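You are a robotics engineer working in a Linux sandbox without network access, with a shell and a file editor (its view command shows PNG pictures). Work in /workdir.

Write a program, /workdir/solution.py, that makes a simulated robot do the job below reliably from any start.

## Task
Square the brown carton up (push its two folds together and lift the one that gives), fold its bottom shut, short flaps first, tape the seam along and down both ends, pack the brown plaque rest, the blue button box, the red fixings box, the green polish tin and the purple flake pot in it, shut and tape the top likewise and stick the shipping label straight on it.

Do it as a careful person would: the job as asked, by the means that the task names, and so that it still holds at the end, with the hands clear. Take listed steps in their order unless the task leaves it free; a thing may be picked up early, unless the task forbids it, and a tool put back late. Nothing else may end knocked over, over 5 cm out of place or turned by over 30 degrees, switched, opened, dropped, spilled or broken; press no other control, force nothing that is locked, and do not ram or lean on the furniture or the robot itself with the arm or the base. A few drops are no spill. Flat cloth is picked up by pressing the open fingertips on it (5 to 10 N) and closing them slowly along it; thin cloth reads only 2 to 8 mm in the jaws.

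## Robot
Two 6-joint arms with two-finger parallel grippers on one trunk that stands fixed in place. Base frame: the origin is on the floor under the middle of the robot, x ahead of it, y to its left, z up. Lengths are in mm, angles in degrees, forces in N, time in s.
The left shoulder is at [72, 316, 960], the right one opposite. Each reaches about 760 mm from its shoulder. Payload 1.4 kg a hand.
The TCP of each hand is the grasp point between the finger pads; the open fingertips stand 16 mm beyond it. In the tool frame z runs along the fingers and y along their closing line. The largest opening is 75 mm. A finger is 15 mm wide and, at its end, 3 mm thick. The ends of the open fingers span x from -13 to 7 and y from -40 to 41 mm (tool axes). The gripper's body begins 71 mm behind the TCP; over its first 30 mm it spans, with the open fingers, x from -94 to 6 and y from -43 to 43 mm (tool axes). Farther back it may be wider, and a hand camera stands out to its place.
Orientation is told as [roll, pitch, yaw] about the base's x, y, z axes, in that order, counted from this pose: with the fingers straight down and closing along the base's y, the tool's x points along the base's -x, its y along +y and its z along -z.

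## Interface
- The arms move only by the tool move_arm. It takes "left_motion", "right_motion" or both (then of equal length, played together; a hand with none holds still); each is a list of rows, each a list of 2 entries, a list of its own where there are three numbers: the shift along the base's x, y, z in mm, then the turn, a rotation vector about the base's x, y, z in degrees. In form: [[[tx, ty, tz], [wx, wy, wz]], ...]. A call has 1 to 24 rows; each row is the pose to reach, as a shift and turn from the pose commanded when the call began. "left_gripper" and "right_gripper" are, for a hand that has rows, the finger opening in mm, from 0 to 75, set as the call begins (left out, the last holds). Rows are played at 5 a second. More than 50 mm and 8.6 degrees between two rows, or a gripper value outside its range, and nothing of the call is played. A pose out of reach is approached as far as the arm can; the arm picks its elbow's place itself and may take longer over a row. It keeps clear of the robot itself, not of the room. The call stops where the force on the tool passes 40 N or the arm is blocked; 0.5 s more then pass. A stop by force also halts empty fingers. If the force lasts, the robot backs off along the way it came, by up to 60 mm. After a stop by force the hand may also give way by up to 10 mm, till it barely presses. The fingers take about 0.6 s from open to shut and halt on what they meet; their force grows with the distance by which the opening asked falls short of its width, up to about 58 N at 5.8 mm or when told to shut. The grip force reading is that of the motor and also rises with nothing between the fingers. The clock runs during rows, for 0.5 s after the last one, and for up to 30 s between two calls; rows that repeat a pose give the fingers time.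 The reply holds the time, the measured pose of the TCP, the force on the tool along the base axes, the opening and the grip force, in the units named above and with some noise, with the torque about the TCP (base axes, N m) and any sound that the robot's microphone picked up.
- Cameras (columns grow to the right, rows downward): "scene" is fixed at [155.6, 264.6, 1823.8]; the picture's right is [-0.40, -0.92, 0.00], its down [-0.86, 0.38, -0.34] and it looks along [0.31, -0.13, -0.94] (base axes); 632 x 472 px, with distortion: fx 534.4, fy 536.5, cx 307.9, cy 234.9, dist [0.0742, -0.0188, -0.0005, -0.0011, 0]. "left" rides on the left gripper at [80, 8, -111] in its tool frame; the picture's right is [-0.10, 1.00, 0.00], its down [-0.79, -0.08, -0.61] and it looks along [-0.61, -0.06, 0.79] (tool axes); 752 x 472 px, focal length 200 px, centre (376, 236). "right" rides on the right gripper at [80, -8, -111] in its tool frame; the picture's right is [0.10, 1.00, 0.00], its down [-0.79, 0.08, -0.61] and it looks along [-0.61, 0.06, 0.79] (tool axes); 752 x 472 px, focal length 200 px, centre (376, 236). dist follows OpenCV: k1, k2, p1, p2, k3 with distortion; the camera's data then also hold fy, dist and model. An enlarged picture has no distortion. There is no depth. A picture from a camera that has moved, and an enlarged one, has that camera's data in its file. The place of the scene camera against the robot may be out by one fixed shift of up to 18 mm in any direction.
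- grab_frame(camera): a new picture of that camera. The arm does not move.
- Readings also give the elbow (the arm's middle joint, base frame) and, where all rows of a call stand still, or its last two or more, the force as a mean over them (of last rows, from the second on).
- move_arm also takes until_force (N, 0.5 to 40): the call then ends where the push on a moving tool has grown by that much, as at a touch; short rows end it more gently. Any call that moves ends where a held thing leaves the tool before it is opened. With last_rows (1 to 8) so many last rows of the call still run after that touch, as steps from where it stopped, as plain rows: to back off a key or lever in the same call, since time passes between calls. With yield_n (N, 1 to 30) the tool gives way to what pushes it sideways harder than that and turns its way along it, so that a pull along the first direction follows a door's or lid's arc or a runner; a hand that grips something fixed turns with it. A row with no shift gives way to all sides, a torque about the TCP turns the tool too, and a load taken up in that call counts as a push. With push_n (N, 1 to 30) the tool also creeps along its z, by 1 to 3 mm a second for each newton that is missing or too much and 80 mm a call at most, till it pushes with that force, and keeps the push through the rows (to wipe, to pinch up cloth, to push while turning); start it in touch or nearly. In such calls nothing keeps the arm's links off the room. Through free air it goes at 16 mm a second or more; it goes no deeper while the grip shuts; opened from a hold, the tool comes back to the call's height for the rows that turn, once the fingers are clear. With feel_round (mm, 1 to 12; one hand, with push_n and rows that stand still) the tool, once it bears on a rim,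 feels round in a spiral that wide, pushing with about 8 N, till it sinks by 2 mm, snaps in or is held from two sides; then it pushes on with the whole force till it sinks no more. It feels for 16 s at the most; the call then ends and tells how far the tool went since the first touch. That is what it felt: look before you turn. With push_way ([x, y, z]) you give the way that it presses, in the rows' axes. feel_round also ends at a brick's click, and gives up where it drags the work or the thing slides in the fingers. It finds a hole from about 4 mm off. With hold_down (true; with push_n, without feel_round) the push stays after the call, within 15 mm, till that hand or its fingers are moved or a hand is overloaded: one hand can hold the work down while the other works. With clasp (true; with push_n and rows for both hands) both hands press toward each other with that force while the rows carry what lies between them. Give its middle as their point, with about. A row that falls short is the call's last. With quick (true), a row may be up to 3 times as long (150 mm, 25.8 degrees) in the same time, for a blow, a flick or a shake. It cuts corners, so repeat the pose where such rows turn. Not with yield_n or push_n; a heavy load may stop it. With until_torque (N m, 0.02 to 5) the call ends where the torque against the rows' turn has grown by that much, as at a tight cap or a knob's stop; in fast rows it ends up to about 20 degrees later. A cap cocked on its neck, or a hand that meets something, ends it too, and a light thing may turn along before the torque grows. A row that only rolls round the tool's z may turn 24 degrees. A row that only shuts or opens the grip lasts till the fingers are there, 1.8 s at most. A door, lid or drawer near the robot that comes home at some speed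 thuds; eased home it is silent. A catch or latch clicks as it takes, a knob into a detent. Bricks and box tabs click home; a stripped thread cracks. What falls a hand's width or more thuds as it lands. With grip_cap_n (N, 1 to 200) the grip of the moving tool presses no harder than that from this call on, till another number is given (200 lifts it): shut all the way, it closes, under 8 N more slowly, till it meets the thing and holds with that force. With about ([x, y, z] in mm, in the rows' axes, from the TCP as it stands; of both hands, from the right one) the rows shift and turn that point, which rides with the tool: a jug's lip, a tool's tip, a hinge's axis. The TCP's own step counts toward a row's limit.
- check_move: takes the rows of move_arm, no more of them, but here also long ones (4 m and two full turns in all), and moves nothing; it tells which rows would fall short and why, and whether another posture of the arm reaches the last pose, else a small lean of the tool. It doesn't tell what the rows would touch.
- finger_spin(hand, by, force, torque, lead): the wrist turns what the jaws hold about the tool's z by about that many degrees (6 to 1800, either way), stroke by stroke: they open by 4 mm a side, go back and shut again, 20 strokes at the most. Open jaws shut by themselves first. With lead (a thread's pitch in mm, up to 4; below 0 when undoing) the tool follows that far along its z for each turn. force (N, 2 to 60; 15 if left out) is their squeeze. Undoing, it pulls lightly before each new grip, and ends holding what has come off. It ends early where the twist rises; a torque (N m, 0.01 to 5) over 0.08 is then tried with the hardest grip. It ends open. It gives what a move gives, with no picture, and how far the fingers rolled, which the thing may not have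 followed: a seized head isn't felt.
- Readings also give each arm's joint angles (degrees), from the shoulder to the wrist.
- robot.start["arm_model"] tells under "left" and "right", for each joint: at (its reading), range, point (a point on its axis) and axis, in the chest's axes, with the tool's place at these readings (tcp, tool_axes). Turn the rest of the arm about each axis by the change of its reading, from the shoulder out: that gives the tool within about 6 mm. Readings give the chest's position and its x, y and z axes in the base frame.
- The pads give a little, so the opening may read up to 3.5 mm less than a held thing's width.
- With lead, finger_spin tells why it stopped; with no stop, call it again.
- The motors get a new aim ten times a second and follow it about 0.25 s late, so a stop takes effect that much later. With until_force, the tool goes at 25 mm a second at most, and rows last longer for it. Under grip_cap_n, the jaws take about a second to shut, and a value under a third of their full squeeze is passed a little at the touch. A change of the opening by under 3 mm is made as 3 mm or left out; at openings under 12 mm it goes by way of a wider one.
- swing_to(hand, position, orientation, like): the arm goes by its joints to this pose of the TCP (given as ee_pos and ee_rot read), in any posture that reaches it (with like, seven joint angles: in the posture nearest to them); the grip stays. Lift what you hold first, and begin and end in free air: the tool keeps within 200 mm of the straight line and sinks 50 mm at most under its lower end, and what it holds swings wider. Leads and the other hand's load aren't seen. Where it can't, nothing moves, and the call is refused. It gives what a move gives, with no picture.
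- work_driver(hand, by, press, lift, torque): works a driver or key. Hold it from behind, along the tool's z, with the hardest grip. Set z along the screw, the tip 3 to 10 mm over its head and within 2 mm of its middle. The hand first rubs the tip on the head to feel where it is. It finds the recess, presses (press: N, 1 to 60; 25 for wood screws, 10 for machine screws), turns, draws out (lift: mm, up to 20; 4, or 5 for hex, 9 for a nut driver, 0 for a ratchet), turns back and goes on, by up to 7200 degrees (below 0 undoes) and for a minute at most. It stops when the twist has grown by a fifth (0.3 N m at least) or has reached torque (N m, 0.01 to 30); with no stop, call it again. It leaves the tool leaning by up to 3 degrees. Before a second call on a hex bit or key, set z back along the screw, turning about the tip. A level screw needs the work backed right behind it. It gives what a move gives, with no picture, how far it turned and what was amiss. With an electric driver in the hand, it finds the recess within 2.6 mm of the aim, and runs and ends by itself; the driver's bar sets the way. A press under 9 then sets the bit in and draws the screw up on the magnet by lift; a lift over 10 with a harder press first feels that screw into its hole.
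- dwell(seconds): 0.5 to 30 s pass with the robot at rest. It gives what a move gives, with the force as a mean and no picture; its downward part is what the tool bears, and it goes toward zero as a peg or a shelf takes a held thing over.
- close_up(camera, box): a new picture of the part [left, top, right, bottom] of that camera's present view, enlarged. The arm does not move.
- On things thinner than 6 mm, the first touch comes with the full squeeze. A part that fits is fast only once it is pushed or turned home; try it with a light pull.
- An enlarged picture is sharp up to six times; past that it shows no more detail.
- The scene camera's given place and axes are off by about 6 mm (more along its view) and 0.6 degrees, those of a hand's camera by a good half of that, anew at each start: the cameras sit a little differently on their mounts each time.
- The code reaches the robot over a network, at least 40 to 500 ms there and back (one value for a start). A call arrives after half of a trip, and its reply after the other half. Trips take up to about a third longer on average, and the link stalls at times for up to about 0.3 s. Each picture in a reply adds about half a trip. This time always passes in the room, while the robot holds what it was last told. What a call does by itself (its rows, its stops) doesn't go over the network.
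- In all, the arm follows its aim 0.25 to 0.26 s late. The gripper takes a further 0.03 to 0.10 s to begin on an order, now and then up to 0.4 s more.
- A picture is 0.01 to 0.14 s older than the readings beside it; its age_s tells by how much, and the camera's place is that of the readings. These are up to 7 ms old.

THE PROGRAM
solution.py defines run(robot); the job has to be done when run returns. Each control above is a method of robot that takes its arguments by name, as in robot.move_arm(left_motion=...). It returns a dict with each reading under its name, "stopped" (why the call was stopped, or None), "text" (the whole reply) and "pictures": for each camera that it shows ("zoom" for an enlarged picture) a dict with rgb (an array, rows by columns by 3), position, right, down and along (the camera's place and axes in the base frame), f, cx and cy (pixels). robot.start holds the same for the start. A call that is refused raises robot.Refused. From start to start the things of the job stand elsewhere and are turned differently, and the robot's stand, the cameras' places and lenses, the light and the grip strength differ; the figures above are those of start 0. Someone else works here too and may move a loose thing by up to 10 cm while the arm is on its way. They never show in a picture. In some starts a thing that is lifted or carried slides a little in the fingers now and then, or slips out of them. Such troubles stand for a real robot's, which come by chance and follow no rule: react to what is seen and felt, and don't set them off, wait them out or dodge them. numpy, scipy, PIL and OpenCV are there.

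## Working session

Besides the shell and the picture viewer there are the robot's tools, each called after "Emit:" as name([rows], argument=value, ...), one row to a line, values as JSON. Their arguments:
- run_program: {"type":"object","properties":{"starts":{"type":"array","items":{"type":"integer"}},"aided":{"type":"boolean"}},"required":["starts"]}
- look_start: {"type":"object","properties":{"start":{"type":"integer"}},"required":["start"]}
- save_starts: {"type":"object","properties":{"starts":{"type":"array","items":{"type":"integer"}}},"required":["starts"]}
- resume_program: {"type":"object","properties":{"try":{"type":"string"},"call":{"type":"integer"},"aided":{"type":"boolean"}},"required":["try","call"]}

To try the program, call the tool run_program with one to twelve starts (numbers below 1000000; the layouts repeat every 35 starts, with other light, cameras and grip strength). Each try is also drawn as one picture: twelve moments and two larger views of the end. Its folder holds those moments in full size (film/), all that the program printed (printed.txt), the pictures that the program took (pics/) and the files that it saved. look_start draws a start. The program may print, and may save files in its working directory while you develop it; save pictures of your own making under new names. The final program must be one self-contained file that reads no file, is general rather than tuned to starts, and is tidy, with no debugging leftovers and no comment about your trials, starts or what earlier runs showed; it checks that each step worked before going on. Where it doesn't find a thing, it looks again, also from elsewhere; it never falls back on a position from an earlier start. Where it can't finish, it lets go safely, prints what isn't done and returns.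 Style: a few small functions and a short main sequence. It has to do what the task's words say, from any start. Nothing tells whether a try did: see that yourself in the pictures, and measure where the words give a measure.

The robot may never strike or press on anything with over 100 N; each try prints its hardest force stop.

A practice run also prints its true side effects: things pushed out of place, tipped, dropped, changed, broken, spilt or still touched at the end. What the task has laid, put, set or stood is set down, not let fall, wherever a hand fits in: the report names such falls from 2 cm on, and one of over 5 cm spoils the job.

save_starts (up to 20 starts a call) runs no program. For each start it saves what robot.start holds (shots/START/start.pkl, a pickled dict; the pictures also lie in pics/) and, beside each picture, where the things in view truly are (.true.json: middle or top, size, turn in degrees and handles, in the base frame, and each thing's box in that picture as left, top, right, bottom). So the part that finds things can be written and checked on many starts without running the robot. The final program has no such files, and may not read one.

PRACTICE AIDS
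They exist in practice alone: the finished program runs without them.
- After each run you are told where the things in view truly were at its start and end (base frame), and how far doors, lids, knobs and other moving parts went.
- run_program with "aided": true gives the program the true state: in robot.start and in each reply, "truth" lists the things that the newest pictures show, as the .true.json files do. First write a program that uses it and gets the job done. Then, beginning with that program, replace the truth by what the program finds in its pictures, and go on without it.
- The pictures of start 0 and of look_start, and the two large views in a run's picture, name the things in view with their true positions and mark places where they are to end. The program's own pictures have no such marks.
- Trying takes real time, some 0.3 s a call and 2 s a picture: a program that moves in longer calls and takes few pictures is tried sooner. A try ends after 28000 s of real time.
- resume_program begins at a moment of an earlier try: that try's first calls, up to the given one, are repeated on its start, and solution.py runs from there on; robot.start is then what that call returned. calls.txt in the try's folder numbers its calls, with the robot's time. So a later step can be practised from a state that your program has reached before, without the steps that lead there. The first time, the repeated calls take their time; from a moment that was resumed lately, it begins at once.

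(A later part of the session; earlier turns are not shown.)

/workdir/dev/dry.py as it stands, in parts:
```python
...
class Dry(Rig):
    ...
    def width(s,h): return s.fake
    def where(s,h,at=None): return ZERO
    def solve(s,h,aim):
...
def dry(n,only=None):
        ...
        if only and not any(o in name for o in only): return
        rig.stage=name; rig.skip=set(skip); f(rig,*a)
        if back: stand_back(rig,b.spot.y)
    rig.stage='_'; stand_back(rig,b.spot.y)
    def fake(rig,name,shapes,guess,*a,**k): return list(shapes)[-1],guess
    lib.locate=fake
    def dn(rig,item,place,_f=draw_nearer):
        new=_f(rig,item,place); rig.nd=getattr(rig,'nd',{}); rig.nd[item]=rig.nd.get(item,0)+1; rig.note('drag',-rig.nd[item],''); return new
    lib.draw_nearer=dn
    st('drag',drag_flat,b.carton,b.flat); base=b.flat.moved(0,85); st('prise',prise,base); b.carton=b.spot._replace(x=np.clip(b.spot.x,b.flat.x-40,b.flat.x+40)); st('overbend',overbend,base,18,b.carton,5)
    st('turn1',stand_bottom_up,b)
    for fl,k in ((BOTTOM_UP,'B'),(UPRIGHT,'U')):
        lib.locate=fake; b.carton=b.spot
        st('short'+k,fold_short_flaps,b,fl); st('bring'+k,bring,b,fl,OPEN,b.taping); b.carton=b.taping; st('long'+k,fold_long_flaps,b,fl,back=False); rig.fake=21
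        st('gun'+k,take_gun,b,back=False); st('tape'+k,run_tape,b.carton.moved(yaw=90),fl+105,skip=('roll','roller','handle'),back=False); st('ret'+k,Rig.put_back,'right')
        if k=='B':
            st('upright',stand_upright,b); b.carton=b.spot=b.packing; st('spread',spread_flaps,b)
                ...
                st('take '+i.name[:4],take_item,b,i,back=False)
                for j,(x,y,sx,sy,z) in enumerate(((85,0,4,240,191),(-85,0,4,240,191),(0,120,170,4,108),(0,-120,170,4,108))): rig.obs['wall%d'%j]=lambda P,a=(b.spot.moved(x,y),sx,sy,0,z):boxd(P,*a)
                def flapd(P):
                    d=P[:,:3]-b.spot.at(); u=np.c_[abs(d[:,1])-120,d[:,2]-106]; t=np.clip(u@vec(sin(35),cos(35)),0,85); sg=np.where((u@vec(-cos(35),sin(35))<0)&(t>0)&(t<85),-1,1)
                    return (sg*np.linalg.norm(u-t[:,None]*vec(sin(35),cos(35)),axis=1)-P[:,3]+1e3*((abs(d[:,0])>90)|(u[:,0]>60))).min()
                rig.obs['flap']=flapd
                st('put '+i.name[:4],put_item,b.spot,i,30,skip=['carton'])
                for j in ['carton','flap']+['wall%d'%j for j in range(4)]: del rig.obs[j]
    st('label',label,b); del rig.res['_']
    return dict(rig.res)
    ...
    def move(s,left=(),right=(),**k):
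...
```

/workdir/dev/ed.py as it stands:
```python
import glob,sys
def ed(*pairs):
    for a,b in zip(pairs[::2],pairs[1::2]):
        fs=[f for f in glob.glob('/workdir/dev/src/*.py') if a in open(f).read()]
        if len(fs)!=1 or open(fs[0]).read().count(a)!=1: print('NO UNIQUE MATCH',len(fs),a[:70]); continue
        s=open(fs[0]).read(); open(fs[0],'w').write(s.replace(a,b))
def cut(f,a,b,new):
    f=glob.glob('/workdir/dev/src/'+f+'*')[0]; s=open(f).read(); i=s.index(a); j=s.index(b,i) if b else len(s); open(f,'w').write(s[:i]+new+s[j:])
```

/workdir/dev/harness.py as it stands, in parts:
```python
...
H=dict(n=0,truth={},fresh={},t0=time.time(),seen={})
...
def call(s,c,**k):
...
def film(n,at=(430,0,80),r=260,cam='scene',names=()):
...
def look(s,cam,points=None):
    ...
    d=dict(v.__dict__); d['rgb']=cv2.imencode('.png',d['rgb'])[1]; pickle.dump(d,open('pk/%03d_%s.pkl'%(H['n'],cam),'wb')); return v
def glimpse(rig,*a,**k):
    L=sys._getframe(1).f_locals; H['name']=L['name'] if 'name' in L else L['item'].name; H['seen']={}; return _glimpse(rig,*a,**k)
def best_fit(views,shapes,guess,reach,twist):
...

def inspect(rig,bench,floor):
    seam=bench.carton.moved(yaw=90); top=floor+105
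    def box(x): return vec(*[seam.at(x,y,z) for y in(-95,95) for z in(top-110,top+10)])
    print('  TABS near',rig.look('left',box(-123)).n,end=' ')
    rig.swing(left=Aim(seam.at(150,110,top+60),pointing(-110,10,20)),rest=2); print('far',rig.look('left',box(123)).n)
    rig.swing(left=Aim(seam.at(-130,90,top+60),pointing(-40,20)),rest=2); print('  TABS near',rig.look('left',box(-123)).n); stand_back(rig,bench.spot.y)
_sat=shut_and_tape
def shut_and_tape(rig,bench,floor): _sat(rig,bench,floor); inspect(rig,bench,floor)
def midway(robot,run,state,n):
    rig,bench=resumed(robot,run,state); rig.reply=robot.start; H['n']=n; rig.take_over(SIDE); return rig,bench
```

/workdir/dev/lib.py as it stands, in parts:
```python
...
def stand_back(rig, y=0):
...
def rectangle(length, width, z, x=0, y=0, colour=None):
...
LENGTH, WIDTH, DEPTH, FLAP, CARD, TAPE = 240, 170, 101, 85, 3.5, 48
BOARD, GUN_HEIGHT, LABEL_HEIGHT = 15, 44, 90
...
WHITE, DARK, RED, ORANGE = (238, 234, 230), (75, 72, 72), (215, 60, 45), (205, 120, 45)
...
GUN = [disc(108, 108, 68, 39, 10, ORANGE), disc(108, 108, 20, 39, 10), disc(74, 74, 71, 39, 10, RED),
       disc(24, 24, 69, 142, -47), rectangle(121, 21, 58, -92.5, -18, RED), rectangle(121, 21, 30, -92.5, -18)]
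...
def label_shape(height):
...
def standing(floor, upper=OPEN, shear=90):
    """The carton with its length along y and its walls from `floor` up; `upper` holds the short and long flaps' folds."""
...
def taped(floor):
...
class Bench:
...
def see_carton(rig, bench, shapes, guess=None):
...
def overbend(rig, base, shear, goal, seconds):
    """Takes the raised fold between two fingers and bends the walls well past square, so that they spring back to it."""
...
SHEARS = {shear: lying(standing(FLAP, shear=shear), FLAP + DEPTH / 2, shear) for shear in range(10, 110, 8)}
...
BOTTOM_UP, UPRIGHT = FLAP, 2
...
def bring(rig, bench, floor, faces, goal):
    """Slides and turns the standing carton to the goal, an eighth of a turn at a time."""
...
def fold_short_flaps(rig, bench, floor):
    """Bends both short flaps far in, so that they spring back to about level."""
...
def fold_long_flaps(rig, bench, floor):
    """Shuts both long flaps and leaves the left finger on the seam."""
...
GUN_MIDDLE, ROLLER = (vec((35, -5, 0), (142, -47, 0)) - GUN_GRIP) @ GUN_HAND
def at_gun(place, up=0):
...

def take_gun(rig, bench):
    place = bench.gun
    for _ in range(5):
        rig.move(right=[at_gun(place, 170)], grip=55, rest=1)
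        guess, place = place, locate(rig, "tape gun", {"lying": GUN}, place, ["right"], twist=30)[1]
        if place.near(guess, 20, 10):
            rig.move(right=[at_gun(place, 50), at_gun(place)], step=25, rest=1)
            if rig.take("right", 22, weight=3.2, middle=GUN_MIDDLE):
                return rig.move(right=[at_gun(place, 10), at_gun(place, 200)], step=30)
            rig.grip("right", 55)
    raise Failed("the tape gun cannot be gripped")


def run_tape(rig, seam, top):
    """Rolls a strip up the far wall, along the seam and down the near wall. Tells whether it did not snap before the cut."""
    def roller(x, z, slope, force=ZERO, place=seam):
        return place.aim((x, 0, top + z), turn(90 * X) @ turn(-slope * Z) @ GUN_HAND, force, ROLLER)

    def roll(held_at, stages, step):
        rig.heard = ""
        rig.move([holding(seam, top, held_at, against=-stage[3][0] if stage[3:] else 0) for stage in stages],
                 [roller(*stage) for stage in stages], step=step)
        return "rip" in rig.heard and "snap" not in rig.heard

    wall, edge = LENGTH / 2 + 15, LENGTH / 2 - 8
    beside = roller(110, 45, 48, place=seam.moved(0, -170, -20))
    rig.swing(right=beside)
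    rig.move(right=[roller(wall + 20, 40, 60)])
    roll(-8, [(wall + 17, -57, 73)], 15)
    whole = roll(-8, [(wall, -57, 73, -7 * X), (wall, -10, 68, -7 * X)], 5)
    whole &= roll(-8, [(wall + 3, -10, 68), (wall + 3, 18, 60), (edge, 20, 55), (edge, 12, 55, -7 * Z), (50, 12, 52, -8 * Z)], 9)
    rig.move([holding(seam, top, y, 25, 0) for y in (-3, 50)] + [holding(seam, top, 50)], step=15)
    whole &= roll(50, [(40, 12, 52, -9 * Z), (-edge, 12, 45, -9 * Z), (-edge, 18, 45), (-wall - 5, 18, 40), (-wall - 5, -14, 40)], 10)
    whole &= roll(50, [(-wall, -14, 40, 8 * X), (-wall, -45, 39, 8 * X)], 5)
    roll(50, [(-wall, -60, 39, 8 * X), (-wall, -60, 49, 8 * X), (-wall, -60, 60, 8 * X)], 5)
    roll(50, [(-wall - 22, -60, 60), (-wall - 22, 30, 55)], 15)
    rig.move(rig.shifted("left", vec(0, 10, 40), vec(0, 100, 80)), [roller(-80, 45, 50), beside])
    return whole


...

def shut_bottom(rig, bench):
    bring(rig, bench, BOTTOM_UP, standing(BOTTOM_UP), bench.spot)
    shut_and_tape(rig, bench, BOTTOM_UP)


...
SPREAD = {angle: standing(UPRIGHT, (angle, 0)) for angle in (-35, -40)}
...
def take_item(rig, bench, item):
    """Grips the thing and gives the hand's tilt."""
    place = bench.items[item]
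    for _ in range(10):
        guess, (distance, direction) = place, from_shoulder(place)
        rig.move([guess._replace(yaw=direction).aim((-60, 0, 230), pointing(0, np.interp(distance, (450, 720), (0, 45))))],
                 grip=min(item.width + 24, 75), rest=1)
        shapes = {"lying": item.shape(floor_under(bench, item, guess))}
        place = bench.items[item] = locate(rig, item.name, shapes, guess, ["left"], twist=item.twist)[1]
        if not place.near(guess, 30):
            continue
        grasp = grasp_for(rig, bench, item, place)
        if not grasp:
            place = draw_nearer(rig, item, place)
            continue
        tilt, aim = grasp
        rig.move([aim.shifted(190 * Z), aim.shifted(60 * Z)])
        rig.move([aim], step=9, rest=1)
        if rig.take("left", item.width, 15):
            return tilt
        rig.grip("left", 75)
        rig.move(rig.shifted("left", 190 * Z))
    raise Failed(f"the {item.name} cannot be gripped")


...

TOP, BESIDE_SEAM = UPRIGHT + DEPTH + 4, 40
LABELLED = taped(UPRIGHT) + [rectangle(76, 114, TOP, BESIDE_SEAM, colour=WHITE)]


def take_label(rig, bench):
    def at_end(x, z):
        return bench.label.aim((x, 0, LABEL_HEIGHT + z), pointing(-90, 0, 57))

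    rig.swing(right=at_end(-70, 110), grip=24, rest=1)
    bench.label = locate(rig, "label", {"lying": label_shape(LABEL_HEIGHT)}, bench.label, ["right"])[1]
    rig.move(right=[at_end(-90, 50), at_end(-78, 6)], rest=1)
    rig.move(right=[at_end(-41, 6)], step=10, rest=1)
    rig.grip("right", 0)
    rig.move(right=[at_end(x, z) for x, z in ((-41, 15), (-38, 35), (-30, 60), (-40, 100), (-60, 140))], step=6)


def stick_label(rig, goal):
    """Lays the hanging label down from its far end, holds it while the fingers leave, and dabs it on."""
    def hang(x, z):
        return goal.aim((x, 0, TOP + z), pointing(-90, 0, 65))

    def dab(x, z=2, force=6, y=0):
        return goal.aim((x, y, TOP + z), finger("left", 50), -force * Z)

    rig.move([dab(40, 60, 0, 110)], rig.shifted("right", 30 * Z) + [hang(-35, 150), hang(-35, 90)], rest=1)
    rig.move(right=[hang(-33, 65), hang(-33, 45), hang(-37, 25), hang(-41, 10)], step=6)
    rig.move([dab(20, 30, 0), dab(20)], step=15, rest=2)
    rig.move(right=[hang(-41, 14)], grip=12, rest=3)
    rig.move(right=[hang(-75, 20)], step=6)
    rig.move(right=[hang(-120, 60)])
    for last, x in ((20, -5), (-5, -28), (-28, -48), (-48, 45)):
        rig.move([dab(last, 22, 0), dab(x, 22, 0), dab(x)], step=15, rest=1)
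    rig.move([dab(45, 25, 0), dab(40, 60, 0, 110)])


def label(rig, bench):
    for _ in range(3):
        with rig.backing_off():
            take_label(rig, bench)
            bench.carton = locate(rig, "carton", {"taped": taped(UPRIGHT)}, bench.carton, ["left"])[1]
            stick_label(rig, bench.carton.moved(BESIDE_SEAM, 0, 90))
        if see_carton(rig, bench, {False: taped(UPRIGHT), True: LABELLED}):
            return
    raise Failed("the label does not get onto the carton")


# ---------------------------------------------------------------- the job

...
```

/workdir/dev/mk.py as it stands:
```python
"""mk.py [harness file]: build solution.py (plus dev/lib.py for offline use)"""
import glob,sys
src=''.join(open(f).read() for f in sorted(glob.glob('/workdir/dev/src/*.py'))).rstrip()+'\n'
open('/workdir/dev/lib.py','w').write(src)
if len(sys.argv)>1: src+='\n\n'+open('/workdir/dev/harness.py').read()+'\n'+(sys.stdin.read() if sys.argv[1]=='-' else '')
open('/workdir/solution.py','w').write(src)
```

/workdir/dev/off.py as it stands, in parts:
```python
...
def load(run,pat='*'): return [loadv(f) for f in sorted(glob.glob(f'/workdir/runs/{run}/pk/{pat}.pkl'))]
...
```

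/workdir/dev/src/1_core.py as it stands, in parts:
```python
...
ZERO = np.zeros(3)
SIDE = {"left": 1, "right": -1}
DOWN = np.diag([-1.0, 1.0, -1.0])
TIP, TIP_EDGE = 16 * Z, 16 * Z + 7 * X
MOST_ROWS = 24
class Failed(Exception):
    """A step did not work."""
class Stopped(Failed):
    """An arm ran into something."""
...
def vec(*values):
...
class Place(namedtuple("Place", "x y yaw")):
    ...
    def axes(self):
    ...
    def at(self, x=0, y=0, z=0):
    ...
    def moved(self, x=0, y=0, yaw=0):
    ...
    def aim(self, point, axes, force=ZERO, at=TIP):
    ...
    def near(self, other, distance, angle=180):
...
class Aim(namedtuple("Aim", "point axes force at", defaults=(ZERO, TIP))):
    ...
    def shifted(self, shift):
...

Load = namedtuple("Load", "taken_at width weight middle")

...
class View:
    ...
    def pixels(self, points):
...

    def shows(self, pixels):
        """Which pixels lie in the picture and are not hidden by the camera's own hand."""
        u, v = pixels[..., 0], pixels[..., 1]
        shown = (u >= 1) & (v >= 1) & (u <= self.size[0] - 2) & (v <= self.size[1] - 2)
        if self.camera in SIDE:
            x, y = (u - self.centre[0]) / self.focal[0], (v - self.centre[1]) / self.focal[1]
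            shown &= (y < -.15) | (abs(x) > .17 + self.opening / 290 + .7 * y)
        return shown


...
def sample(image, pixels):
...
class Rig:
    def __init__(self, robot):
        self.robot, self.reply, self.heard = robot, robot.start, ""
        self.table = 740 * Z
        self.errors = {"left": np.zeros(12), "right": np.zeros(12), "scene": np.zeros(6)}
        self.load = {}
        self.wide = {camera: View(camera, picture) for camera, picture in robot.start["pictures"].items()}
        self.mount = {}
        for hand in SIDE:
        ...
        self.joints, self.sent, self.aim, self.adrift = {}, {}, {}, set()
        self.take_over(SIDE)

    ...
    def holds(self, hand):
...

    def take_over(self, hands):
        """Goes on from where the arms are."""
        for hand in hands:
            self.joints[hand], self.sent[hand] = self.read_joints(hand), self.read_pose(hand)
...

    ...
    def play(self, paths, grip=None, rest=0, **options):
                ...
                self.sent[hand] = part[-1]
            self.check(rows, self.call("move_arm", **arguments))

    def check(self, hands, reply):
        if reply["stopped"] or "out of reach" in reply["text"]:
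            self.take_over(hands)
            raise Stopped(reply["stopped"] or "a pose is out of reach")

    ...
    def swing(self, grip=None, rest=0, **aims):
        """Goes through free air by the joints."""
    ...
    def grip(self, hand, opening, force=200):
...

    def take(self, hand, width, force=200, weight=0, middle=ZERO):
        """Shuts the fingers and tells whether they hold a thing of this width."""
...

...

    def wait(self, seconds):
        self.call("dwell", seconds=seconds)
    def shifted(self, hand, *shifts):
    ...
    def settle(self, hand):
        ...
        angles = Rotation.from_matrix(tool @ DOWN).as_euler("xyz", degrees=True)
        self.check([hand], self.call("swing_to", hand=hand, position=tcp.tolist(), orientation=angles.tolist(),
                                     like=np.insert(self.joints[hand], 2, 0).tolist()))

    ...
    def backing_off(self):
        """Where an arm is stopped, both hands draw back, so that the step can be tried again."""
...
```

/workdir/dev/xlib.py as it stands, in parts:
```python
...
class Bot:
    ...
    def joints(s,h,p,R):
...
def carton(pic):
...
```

View /workdir/view/m1.png

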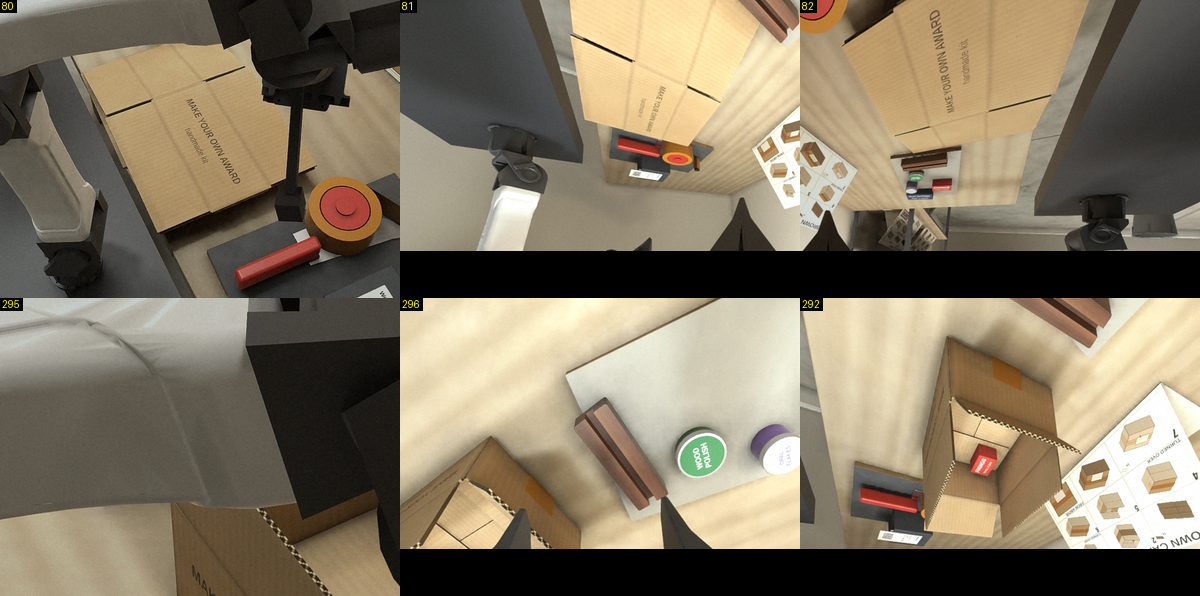

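```bash
cd /workdir/dev; cp -r src src_bak_070; python - <<'E'
from ed import *
# stops concern both hands
ed('''            self.check(rows, self.call("move_arm", **arguments))

    def check(self, hands, reply):
        if reply["stopped"] or "out of reach" in reply["text"]:
            self.take_over(hands)
''','''            self.check(self.call("move_arm", **arguments))

    def check(self, reply):
        if reply["stopped"] or "out of reach" in reply["text"] and not self.adrift:
            self.take_over()
''',
'''        self.take_over(SIDE)''','''        self.take_over()''',
'''    def take_over(self, hands):
        """Goes on from where the arms are."""
        for hand in hands:''','''    def take_over(self):
        """Goes on from where the arms are."""
        for hand in SIDE:''',
'''        self.check([hand], self.call("swing_to", hand=hand, position=tcp.tolist(), orientation=angles.tolist(),
                                     like=np.insert(self.joints[hand], 2, 0).tolist()))''',
'''        self.check(self.call("swing_to", hand=hand, position=tcp.tolist(), orientation=angles.tolist(),
                             like=np.insert(self.joints[hand], 2, 0).tolist()))''',
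'Load = namedtuple("Load", "taken_at width weight middle")','Load = namedtuple("Load", "home width weight middle", defaults=(0, ZERO))')
cut('1','    def take(self','    def wait(','''    def take(self, hand, load, force=200):
        """Shuts the fingers and tells whether they hold the load."""
        self.grip(hand, 0, force)
        self.load[hand] = load
        return self.holds(hand)

    def put_back(self, hand):
        """Sets down what the hand holds, along an arc that lays it level if its heavy end has sunk."""
        if self.holds(hand):
            home, width, _, middle = self.load[hand]
            way = [home.shifted(up * Z + share * home.axes @ middle) for up, share in ((200, .7), (110, .55), (60, .2), (25, .05), (2, 0))]
            self.swing(**{hand: way[0]})
            self.move(**{hand: way[1:]}, step=12)
            del self.load[hand]
            self.move(**{hand: [home]}, rest=1)
            self.grip(hand, width + 33)
            self.move(**{hand: [home.shifted(170 * Z)]})

''')
ed('''    def shows(self, pixels):''','''    def blank(self, points):
        """Greys out the part of the picture that a thing with these corners takes up."""
        self.rgb = cv2.fillConvexPoly(self.rgb.copy(), cv2.convexHull(np.int32(self.pixels(points))), (128, 128, 128))

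    def shows(self, pixels):''')
cut('3','def glimpse',None,'''def corners_of(shapes, place):
    return np.concatenate([corners for faces in shapes.values() for corners, _ in faces]) @ place.axes.T + place.at()


def glimpse(rig, shapes, guess, cameras, reach, twist, clutter=None):
    """Given a thing's possible shapes by state: its state and place, or None if it is not near the guess."""
    region = np.concatenate([corners_of(shapes, guess) + .7 * reach * way for way in (X, -X, Y, -Y)])
    views = [rig.look(camera, region) for camera in cameras]
    if clutter is not None:
        for view in views:
            view.blank(clutter)
    state, (place, score, _) = best_fit(views, shapes, guess, reach, twist)
    if score > (.9 if any(colour for _, colour in shapes[state]) else .38):
        return state, place


def locate(rig, name, shapes, guess, cameras=CAMERAS, reach=115, twist=15, clutter=None):
    """Looks for a thing near the guess, then more widely and from elsewhere."""
    for shift in (ZERO, vec(-30, 0, 50), vec(70, 0, 20)):
        if shift.any():
            rig.move(**{hand: rig.shifted(hand, shift) for hand in SIDE if hand in cameras}, rest=1)
            reach, twist = reach + 60, min(2.5 * twist, 90)
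        seen = glimpse(rig, shapes, guess, cameras, reach, twist, clutter)
        if seen:
            return seen
    raise Failed(f"the {name} is not to be seen")


''')
ed('SIDE = {"left": 1, "right": -1}\n','SIDE = {"left": 1, "right": -1}\nCAMERAS = ("scene", *SIDE)\n',
'''        place = bench.items[item] = locate(rig, item.name, shapes, guess, ["left"], twist=item.twist)[1]
''','''        _, place = locate(rig, item.name, shapes, guess, ["left"], twist=item.twist, clutter=corners_of(SPREAD, bench.carton))
        bench.items[item] = place
''','rig.take("left", item.width, 15)','rig.take("left", Load(aim, item.width), 15)')
cut('4','def take_gun','def run_tape','''def handle_outline(rig):
    """The pixels that the gripped red handle takes up in the right hand's picture."""
    red, green, blue = np.float32(rig.look("right").rgb[:215, 250:500]).transpose(2, 0, 1)
    blobs = cv2.findContours(np.uint8(.6 * red + blue > 2 * green), cv2.RETR_EXTERNAL, cv2.CHAIN_APPROX_SIMPLE)[0]
    if not blobs:
        raise Stopped("the tape gun is not in the hand")
    return cv2.fillConvexPoly(np.zeros(red.shape), cv2.convexHull(max(blobs, key=cv2.contourArea)), 1) > 0


def take_gun(rig, bench):
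    """Lifts the gun, from its board or from the table, and takes it anew if it swivels in the fingers."""
    shapes = {level: [(corners + level * Z, colour) for corners, colour in GUN] for level in (0, -BOARD)}
    place = bench.gun
    for _ in range(7):
        rig.move(right=[at_gun(place, 170)], grip=55, rest=1)
        guess, (level, place) = place, locate(rig, "tape gun", shapes, place, ["right"], twist=30)
        if not place.near(guess, 20, 10):
            continue
        rig.move(right=[at_gun(place, 50), at_gun(place, level)], step=25, rest=1)
        if rig.take("right", Load(at_gun(bench.gun), 22, 3.2, GUN_MIDDLE)):
            seated = handle_outline(rig)
            rig.move(right=[at_gun(place, 10), at_gun(place, 200)], step=30, rest=2)
            if (handle_outline(rig) ^ seated).sum() < .25 * seated.sum():
                return
        rig.put_back("right")
    raise Failed("the tape gun cannot be gripped")


''')
cut('4','def shut_and_tape','def shut_bottom','''def is_taped(rig, seam, top):
    """Whether tape, warmer in colour than the card, lies on both sides of the whole seam and down the near wall."""
    middles = [seam.at(x, 0, top) for x in range(-110, 111, 10)] + [seam.at(-LENGTH / 2 - CARD, 0, top - z) for z in (14, 24, 34)]
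    points = np.array(middles)[:, None] + np.r_[-12:-3, 4:13, -60:-51, 52:61][:, None] * seam.axes[:, 1]
    view = rig.look("right", points.reshape(-1, 3))
    rgb = sample(view.rgb, view.pixels(points)) + 1.0
    warmth = np.log(rgb[..., 0] / rgb[..., 2]).reshape(len(points), 4, -1).mean(2)
    return (warmth[:, :2].min(1) - warmth[:, 2:].mean(1)).min() > .06


def shut_and_tape(rig, bench, floor):
    fold_short_flaps(rig, bench, floor)
    held = {angle: standing(floor, (90 if angle else 86, angle)) for angle in (0, 50, 90)}
    free = {**held, 78: standing(floor, (90, 78)), 90: taped(floor)}
    fold, top = 0, floor + DEPTH + 4
    for _ in range(6):
        bring(rig, bench, floor, free[fold], bench.taping)
        whole = False
        with rig.backing_off():
            fold_long_flaps(rig, bench, floor)
            fold, bench.carton = locate(rig, "carton", held if fold < 78 else {90: free[90]}, bench.carton, ["scene", "right"])
            if fold != 90:
                raise Stopped("a long flap has sprung up")
            take_gun(rig, bench)
            whole = run_tape(rig, bench.carton.moved(yaw=90), top)
        rig.put_back("right")
        fold = see_carton(rig, bench, {90: free[90]} if whole else free)
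        if whole and is_taped(rig, bench.carton.moved(yaw=90), top):
            return
    raise Failed("no whole strip of tape stays on the seam")


''')
ed('''    roll(-8, [(wall + 17, -57, 73)], 15)
    whole = roll(-8, [(wall, -57, 73, -7 * X), (wall, -10, 68, -7 * X)], 5)
    whole &= roll(-8, [(wall + 3, -10, 68), (wall + 3, 18, 60), (edge, 20, 55),''','''    roll(-8, [(wall + 17, -68, 76)], 15)
    whole = roll(-8, [(wall, -68, 76, -7 * X)] * 2 + [(wall, -10, 68, -7 * X)], 5)
    whole &= roll(-8, [(wall + 3, -10, 68), (wall + 3, 22, 60), (edge, 22, 55),''',
'''(-wall - 5, 18, 40), (-wall - 5, -14, 40)], 10)
    whole &= roll(50, [(-wall, -14, 40, 8 * X), (-wall, -45, 39, 8 * X)], 5)
    roll(50, [(-wall, -60, 39, 8 * X), (-wall, -60, 49, 8 * X), (-wall, -60, 60, 8 * X)], 5)''','''(-wall - 5, 18, 40), (-wall - 5, -14, 36)], 10)
    whole &= roll(50, [(-wall, -14, 36, 9 * X), (-wall, -45, 35, 9 * X)], 5)
    roll(50, [(-wall, -60, 35, 9 * X), (-wall, -60, 49, 8 * X), (-wall, -60, 60, 8 * X)], 5)''',
'''TOP, BESIDE_SEAM = UPRIGHT + DEPTH + 4, 40
LABELLED = taped(UPRIGHT) + [rectangle(76, 114, TOP, BESIDE_SEAM, colour=WHITE)]
''','''TOP = UPRIGHT + DEPTH + 4
''')
cut('5','    rig.swing(right=at_end(-70','def stick_label','''    shapes = {"on the feeder": label_shape(LABEL_HEIGHT)}
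    rig.swing(right=at_end(-70, 110), rest=1)
    seen = locate(rig, "label", shapes, bench.label, ["right"])
    for height in (4, 0, 8):
        bench.label = seen[1]
        rig.move(right=[at_end(-90, 50), at_end(-78, height)], grip=36, rest=1)
        rig.move(right=[at_end(-42, height)], step=10, rest=1)
        rig.grip("right", 0)
        rig.move(right=[at_end(x, z) for x, z in ((-41, 15), (-38, 35), (-30, 60), (-40, 100), (-60, 140))], step=6, rest=1)
        seen = glimpse(rig, shapes, bench.label, ["right"], 20, 10)
        if not seen:
            return
    raise Failed("the label cannot be taken off its feeder")


''')
cut('5','def label(rig',None,'''def label(rig, bench):
    take_label(rig, bench)
    bench.carton = locate(rig, "carton", {"taped": taped(UPRIGHT)}, bench.carton, ["scene", "left"])[1]
    goal = bench.carton.moved(38, 0, 90)
    with rig.backing_off():
        stick_label(rig, goal)
    stand_back(rig, bench.spot.y)
    if not locate(rig, "label", {"stuck on": label_shape(TOP)}, goal, reach=30)[1].near(goal, 25, 8):
        raise Failed("the label does not lie straight on the carton")


''')
s=open('harness.py').read()
s=s.replace("H['name']=L['name'] if 'name' in L else L['item'].name","H['name']=L.get('name','label')").replace("rig.take_over(SIDE)","rig.take_over()")
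i=s.index('def inspect'); j=s.index('def midway')
s=s[:i]+'''_ho=handle_outline; _it=is_taped
def handle_outline(rig):
    m=_ho(rig); print('  HANDLE',H['n'],m.sum(),'%.2f'%((m^H.get('m',m)).sum()/H.get('m',m).sum()),H['fresh'].get('red tape gun',{}).get('tilt')); H['m']=m; return m
def is_taped(*a): r=_it(*a); print('  TAPED',H['n'],r); return r
'''+s[j:]
open('harness.py','w').write(s)
E
python mk.py - <<'E'
def main(robot):
    rig,bench=midway(robot,'070_start13',40,N0)
    rig.swing(rest=1,**{h:rig.aim[h] for h in SIDE}); shear=see_carton(rig,bench,{18:SHEARS[18]},bench.flat.moved(y=85))
    film(3,(360,-80,80),260); overbend(rig,bench.carton,shear,bench.spot._replace(x=bench.carton.x+40),5)
E
grep -E "SEE|overbend" ../runs/070_start13/log.txt | head -7 | cut -c1-140; sed -i "s/st('label',label,b); //; s/lib.draw_nearer=dn/lib.draw_nearer=dn; lib.handle_outline=lambda r:np.ones(3,bool)/; s/def where(s,h,at=None): return ZERO/def where(s,h,at=None): return ZERO\n    def span(s): return 400 if s.stage=='prise' else 0/" dry.py; OMP_NUM_THREADS=1 python dry.py long gun tape ret | cut -c1-220
```

```text
SEE 44 t70 carton 2 [379.1   9.8   0.2] off [-3.5 -5.1  1.2] s0.89 cpu1 true [384 -75 747] yaw -91 tilt 0 rw2
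SEE 51 t83 carton 2 [347.7  36.5  -3.2] off [23.7 -1.7 -3.2] s0.94 cpu2 true [345 -52 747] yaw -94 tilt 0 rw2
SEE 58 t95 carton 2 [343.7  35.9  -2.3] off [19.7 -2.2 -2.3] s0.88 cpu1 true [343 -52 747] yaw -93 tilt 0 rw2
SEE 68 t115 carton 18 [342.5  40.   -2.9] off [-1.2  4.1 -0.5] s0.80 cpu5 true [340 -46 768] yaw -94 tilt 0 rw17
    . 69 t122 overbend:869 r [ 330 -322  368] e[ 0 -2 -2] F[-1  0 -1] w40
    . 70 t126 overbend:870 l [342 165   3] e[-6  3  2] F[-1  4  5] w0 r [ 319 -205   58] e[-11  -6  -1] F[-1 -5  2] w40
    . 71 t130 overbend:873 l [367 126   2] e[-11  42 -28] F[1 5 4] w0 r [ 359 -119  188] e[-19 -30  21] F[ 2 -4 15] w40
longB     
gunB       | gap(35): 0#15r:handle 0#3r:handle 0#5r:handle 0#2r:handle
tapeB      | lean(35): -6#11r -3#0r -3#1r -3#2r
retB       | gap(35): 6#15r:handle 6#5r:handle 6#3r:handle 6#2r:handle | lean(1): -5#11r
longU     
gunU       | gap(35): 0#15r:handle 0#3r:handle 0#5r:handle 0#2r:handle
tapeU      | lean(35): -6#33r -6#10r -6#0r -6#1r
retU       | gap(35): 6#15r:handle 6#5r:handle 6#3r:handle 6#2r:handle | lean(1): -5#11r
```

```bash
cd /workdir; tail -40 solution.py; wc -l dev/src/*
```

```text
Rig.call=call; Rig.look=look
def keep(rig,bench,label):
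    H['rb']=rig,bench
    d={k:v for k,v in rig.__dict__.items() if k not in('robot','reply','wide')}; d['aim']={h:tuple(a) for h,a in rig.aim.items()}; d['wide']={c:v.__dict__ for c,v in rig.wide.items()}
    d['load']={h:(tuple(l[0]),)+tuple(l[1:]) for h,l in rig.load.items()}; d['obstacles']=getattr(bench,'obstacles',None); b={k:tuple(v) for k,v in bench.__dict__.items() if isinstance(v,Place)}
    pickle.dump((d,b,[tuple(p) for p in bench.items.values()],{k:v for k,v in rig.reply.items() if k!='pictures'}),open('state_%d.pkl'%H['n'],'wb')); print('==',H['n'],'t%.0f'%H['t'],'real %.0f'%(time.time()-H['t0']),label)
def resumed(robot,run,n):
    d,b,items,reply=pickle.load(open(f'/workdir/runs/{run}/state_{n}.pkl','rb')); rig=Rig.__new__(Rig); rig.__dict__=d; rig.robot=robot; rig.reply=reply; H['n']=n; H['t']=reply['time']
    rig.aim={h:Aim(*a) for h,a in d['aim'].items()}; rig.load={h:Load(Aim(*l[0]),*l[1:]) for h,l in d['load'].items() if len(l)==4}
    for c,x in list(d['wide'].items()): rig.wide[c]=View.__new__(View); rig.wide[c].__dict__=x
    bench=Bench.__new__(Bench); bench.__dict__={k:Place(*v) for k,v in b.items()}; bench.items={i:Place(*p) for i,p in zip(ITEMS,items)}; bench.obstacles=d.pop('obstacles',None); bench.__dict__.setdefault('packing',bench.spot); H['rb']=rig,bench; return rig,bench
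def kept(f):
    def g(rig,bench,*a,**k): keep(rig,bench,f.__name__); return f(rig,bench,*a,**k)
    return g
for _n in 'turn_over bring fold_short_flaps fold_long_flaps take_gun take_item'.split(): globals()[_n]=kept(globals()[_n])
STEPS=[(a,kept(f)) for a,f in STEPS]
def rest_of(rig,bench,first,last=99):
    for _,f in STEPS[first:last]: f(rig,bench)
_let_go=let_go
def let_go(rig):
    print('EXC failed',['%s:%d'%(f.name,f.lineno) for f in traceback.extract_tb(sys.exc_info()[2])][-7:])
    if 'rb' in H: keep(*H['rb'],'failed')
    _let_go(rig)
main=run
def run(robot):
    try: main(robot)
    except BaseException as e: print('EXC',repr(e)[:300],['%s:%d'%(f.name,f.lineno) for f in traceback.extract_tb(e.__traceback__)][-7:])
    if 'rb' in H: keep(*H['rb'],'end')

_ho=handle_outline; _it=is_taped
def handle_outline(rig):
    m=_ho(rig); print('  HANDLE',H['n'],m.sum(),'%.2f'%((m^H.get('m',m)).sum()/H.get('m',m).sum()),H['fresh'].get('red tape gun',{}).get('tilt')); H['m']=m; return m
def is_taped(*a): r=_it(*a); print('  TAPED',H['n'],r); return r
def midway(robot,run,state,n):
    rig,bench=resumed(robot,run,state); rig.reply=robot.start; H['n']=n; rig.take_over(); return rig,bench

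def main(robot):
    rig,bench=midway(robot,'070_start13',40,N0)
    rig.swing(rest=1,**{h:rig.aim[h] for h in SIDE}); shear=see_carton(rig,bench,{18:SHEARS[18]},bench.flat.moved(y=85))
    film(3,(360,-80,80),260); overbend(rig,bench.carton,shear,bench.spot._replace(x=bench.carton.x+40),5)
  433 dev/src/1_core.py
  140 dev/src/2_calib.py
  203 dev/src/3_vision.py
  373 dev/src/4_steps.py
  185 dev/src/5_pack.py
   27 dev/src/9_main.py
 1361 total
```

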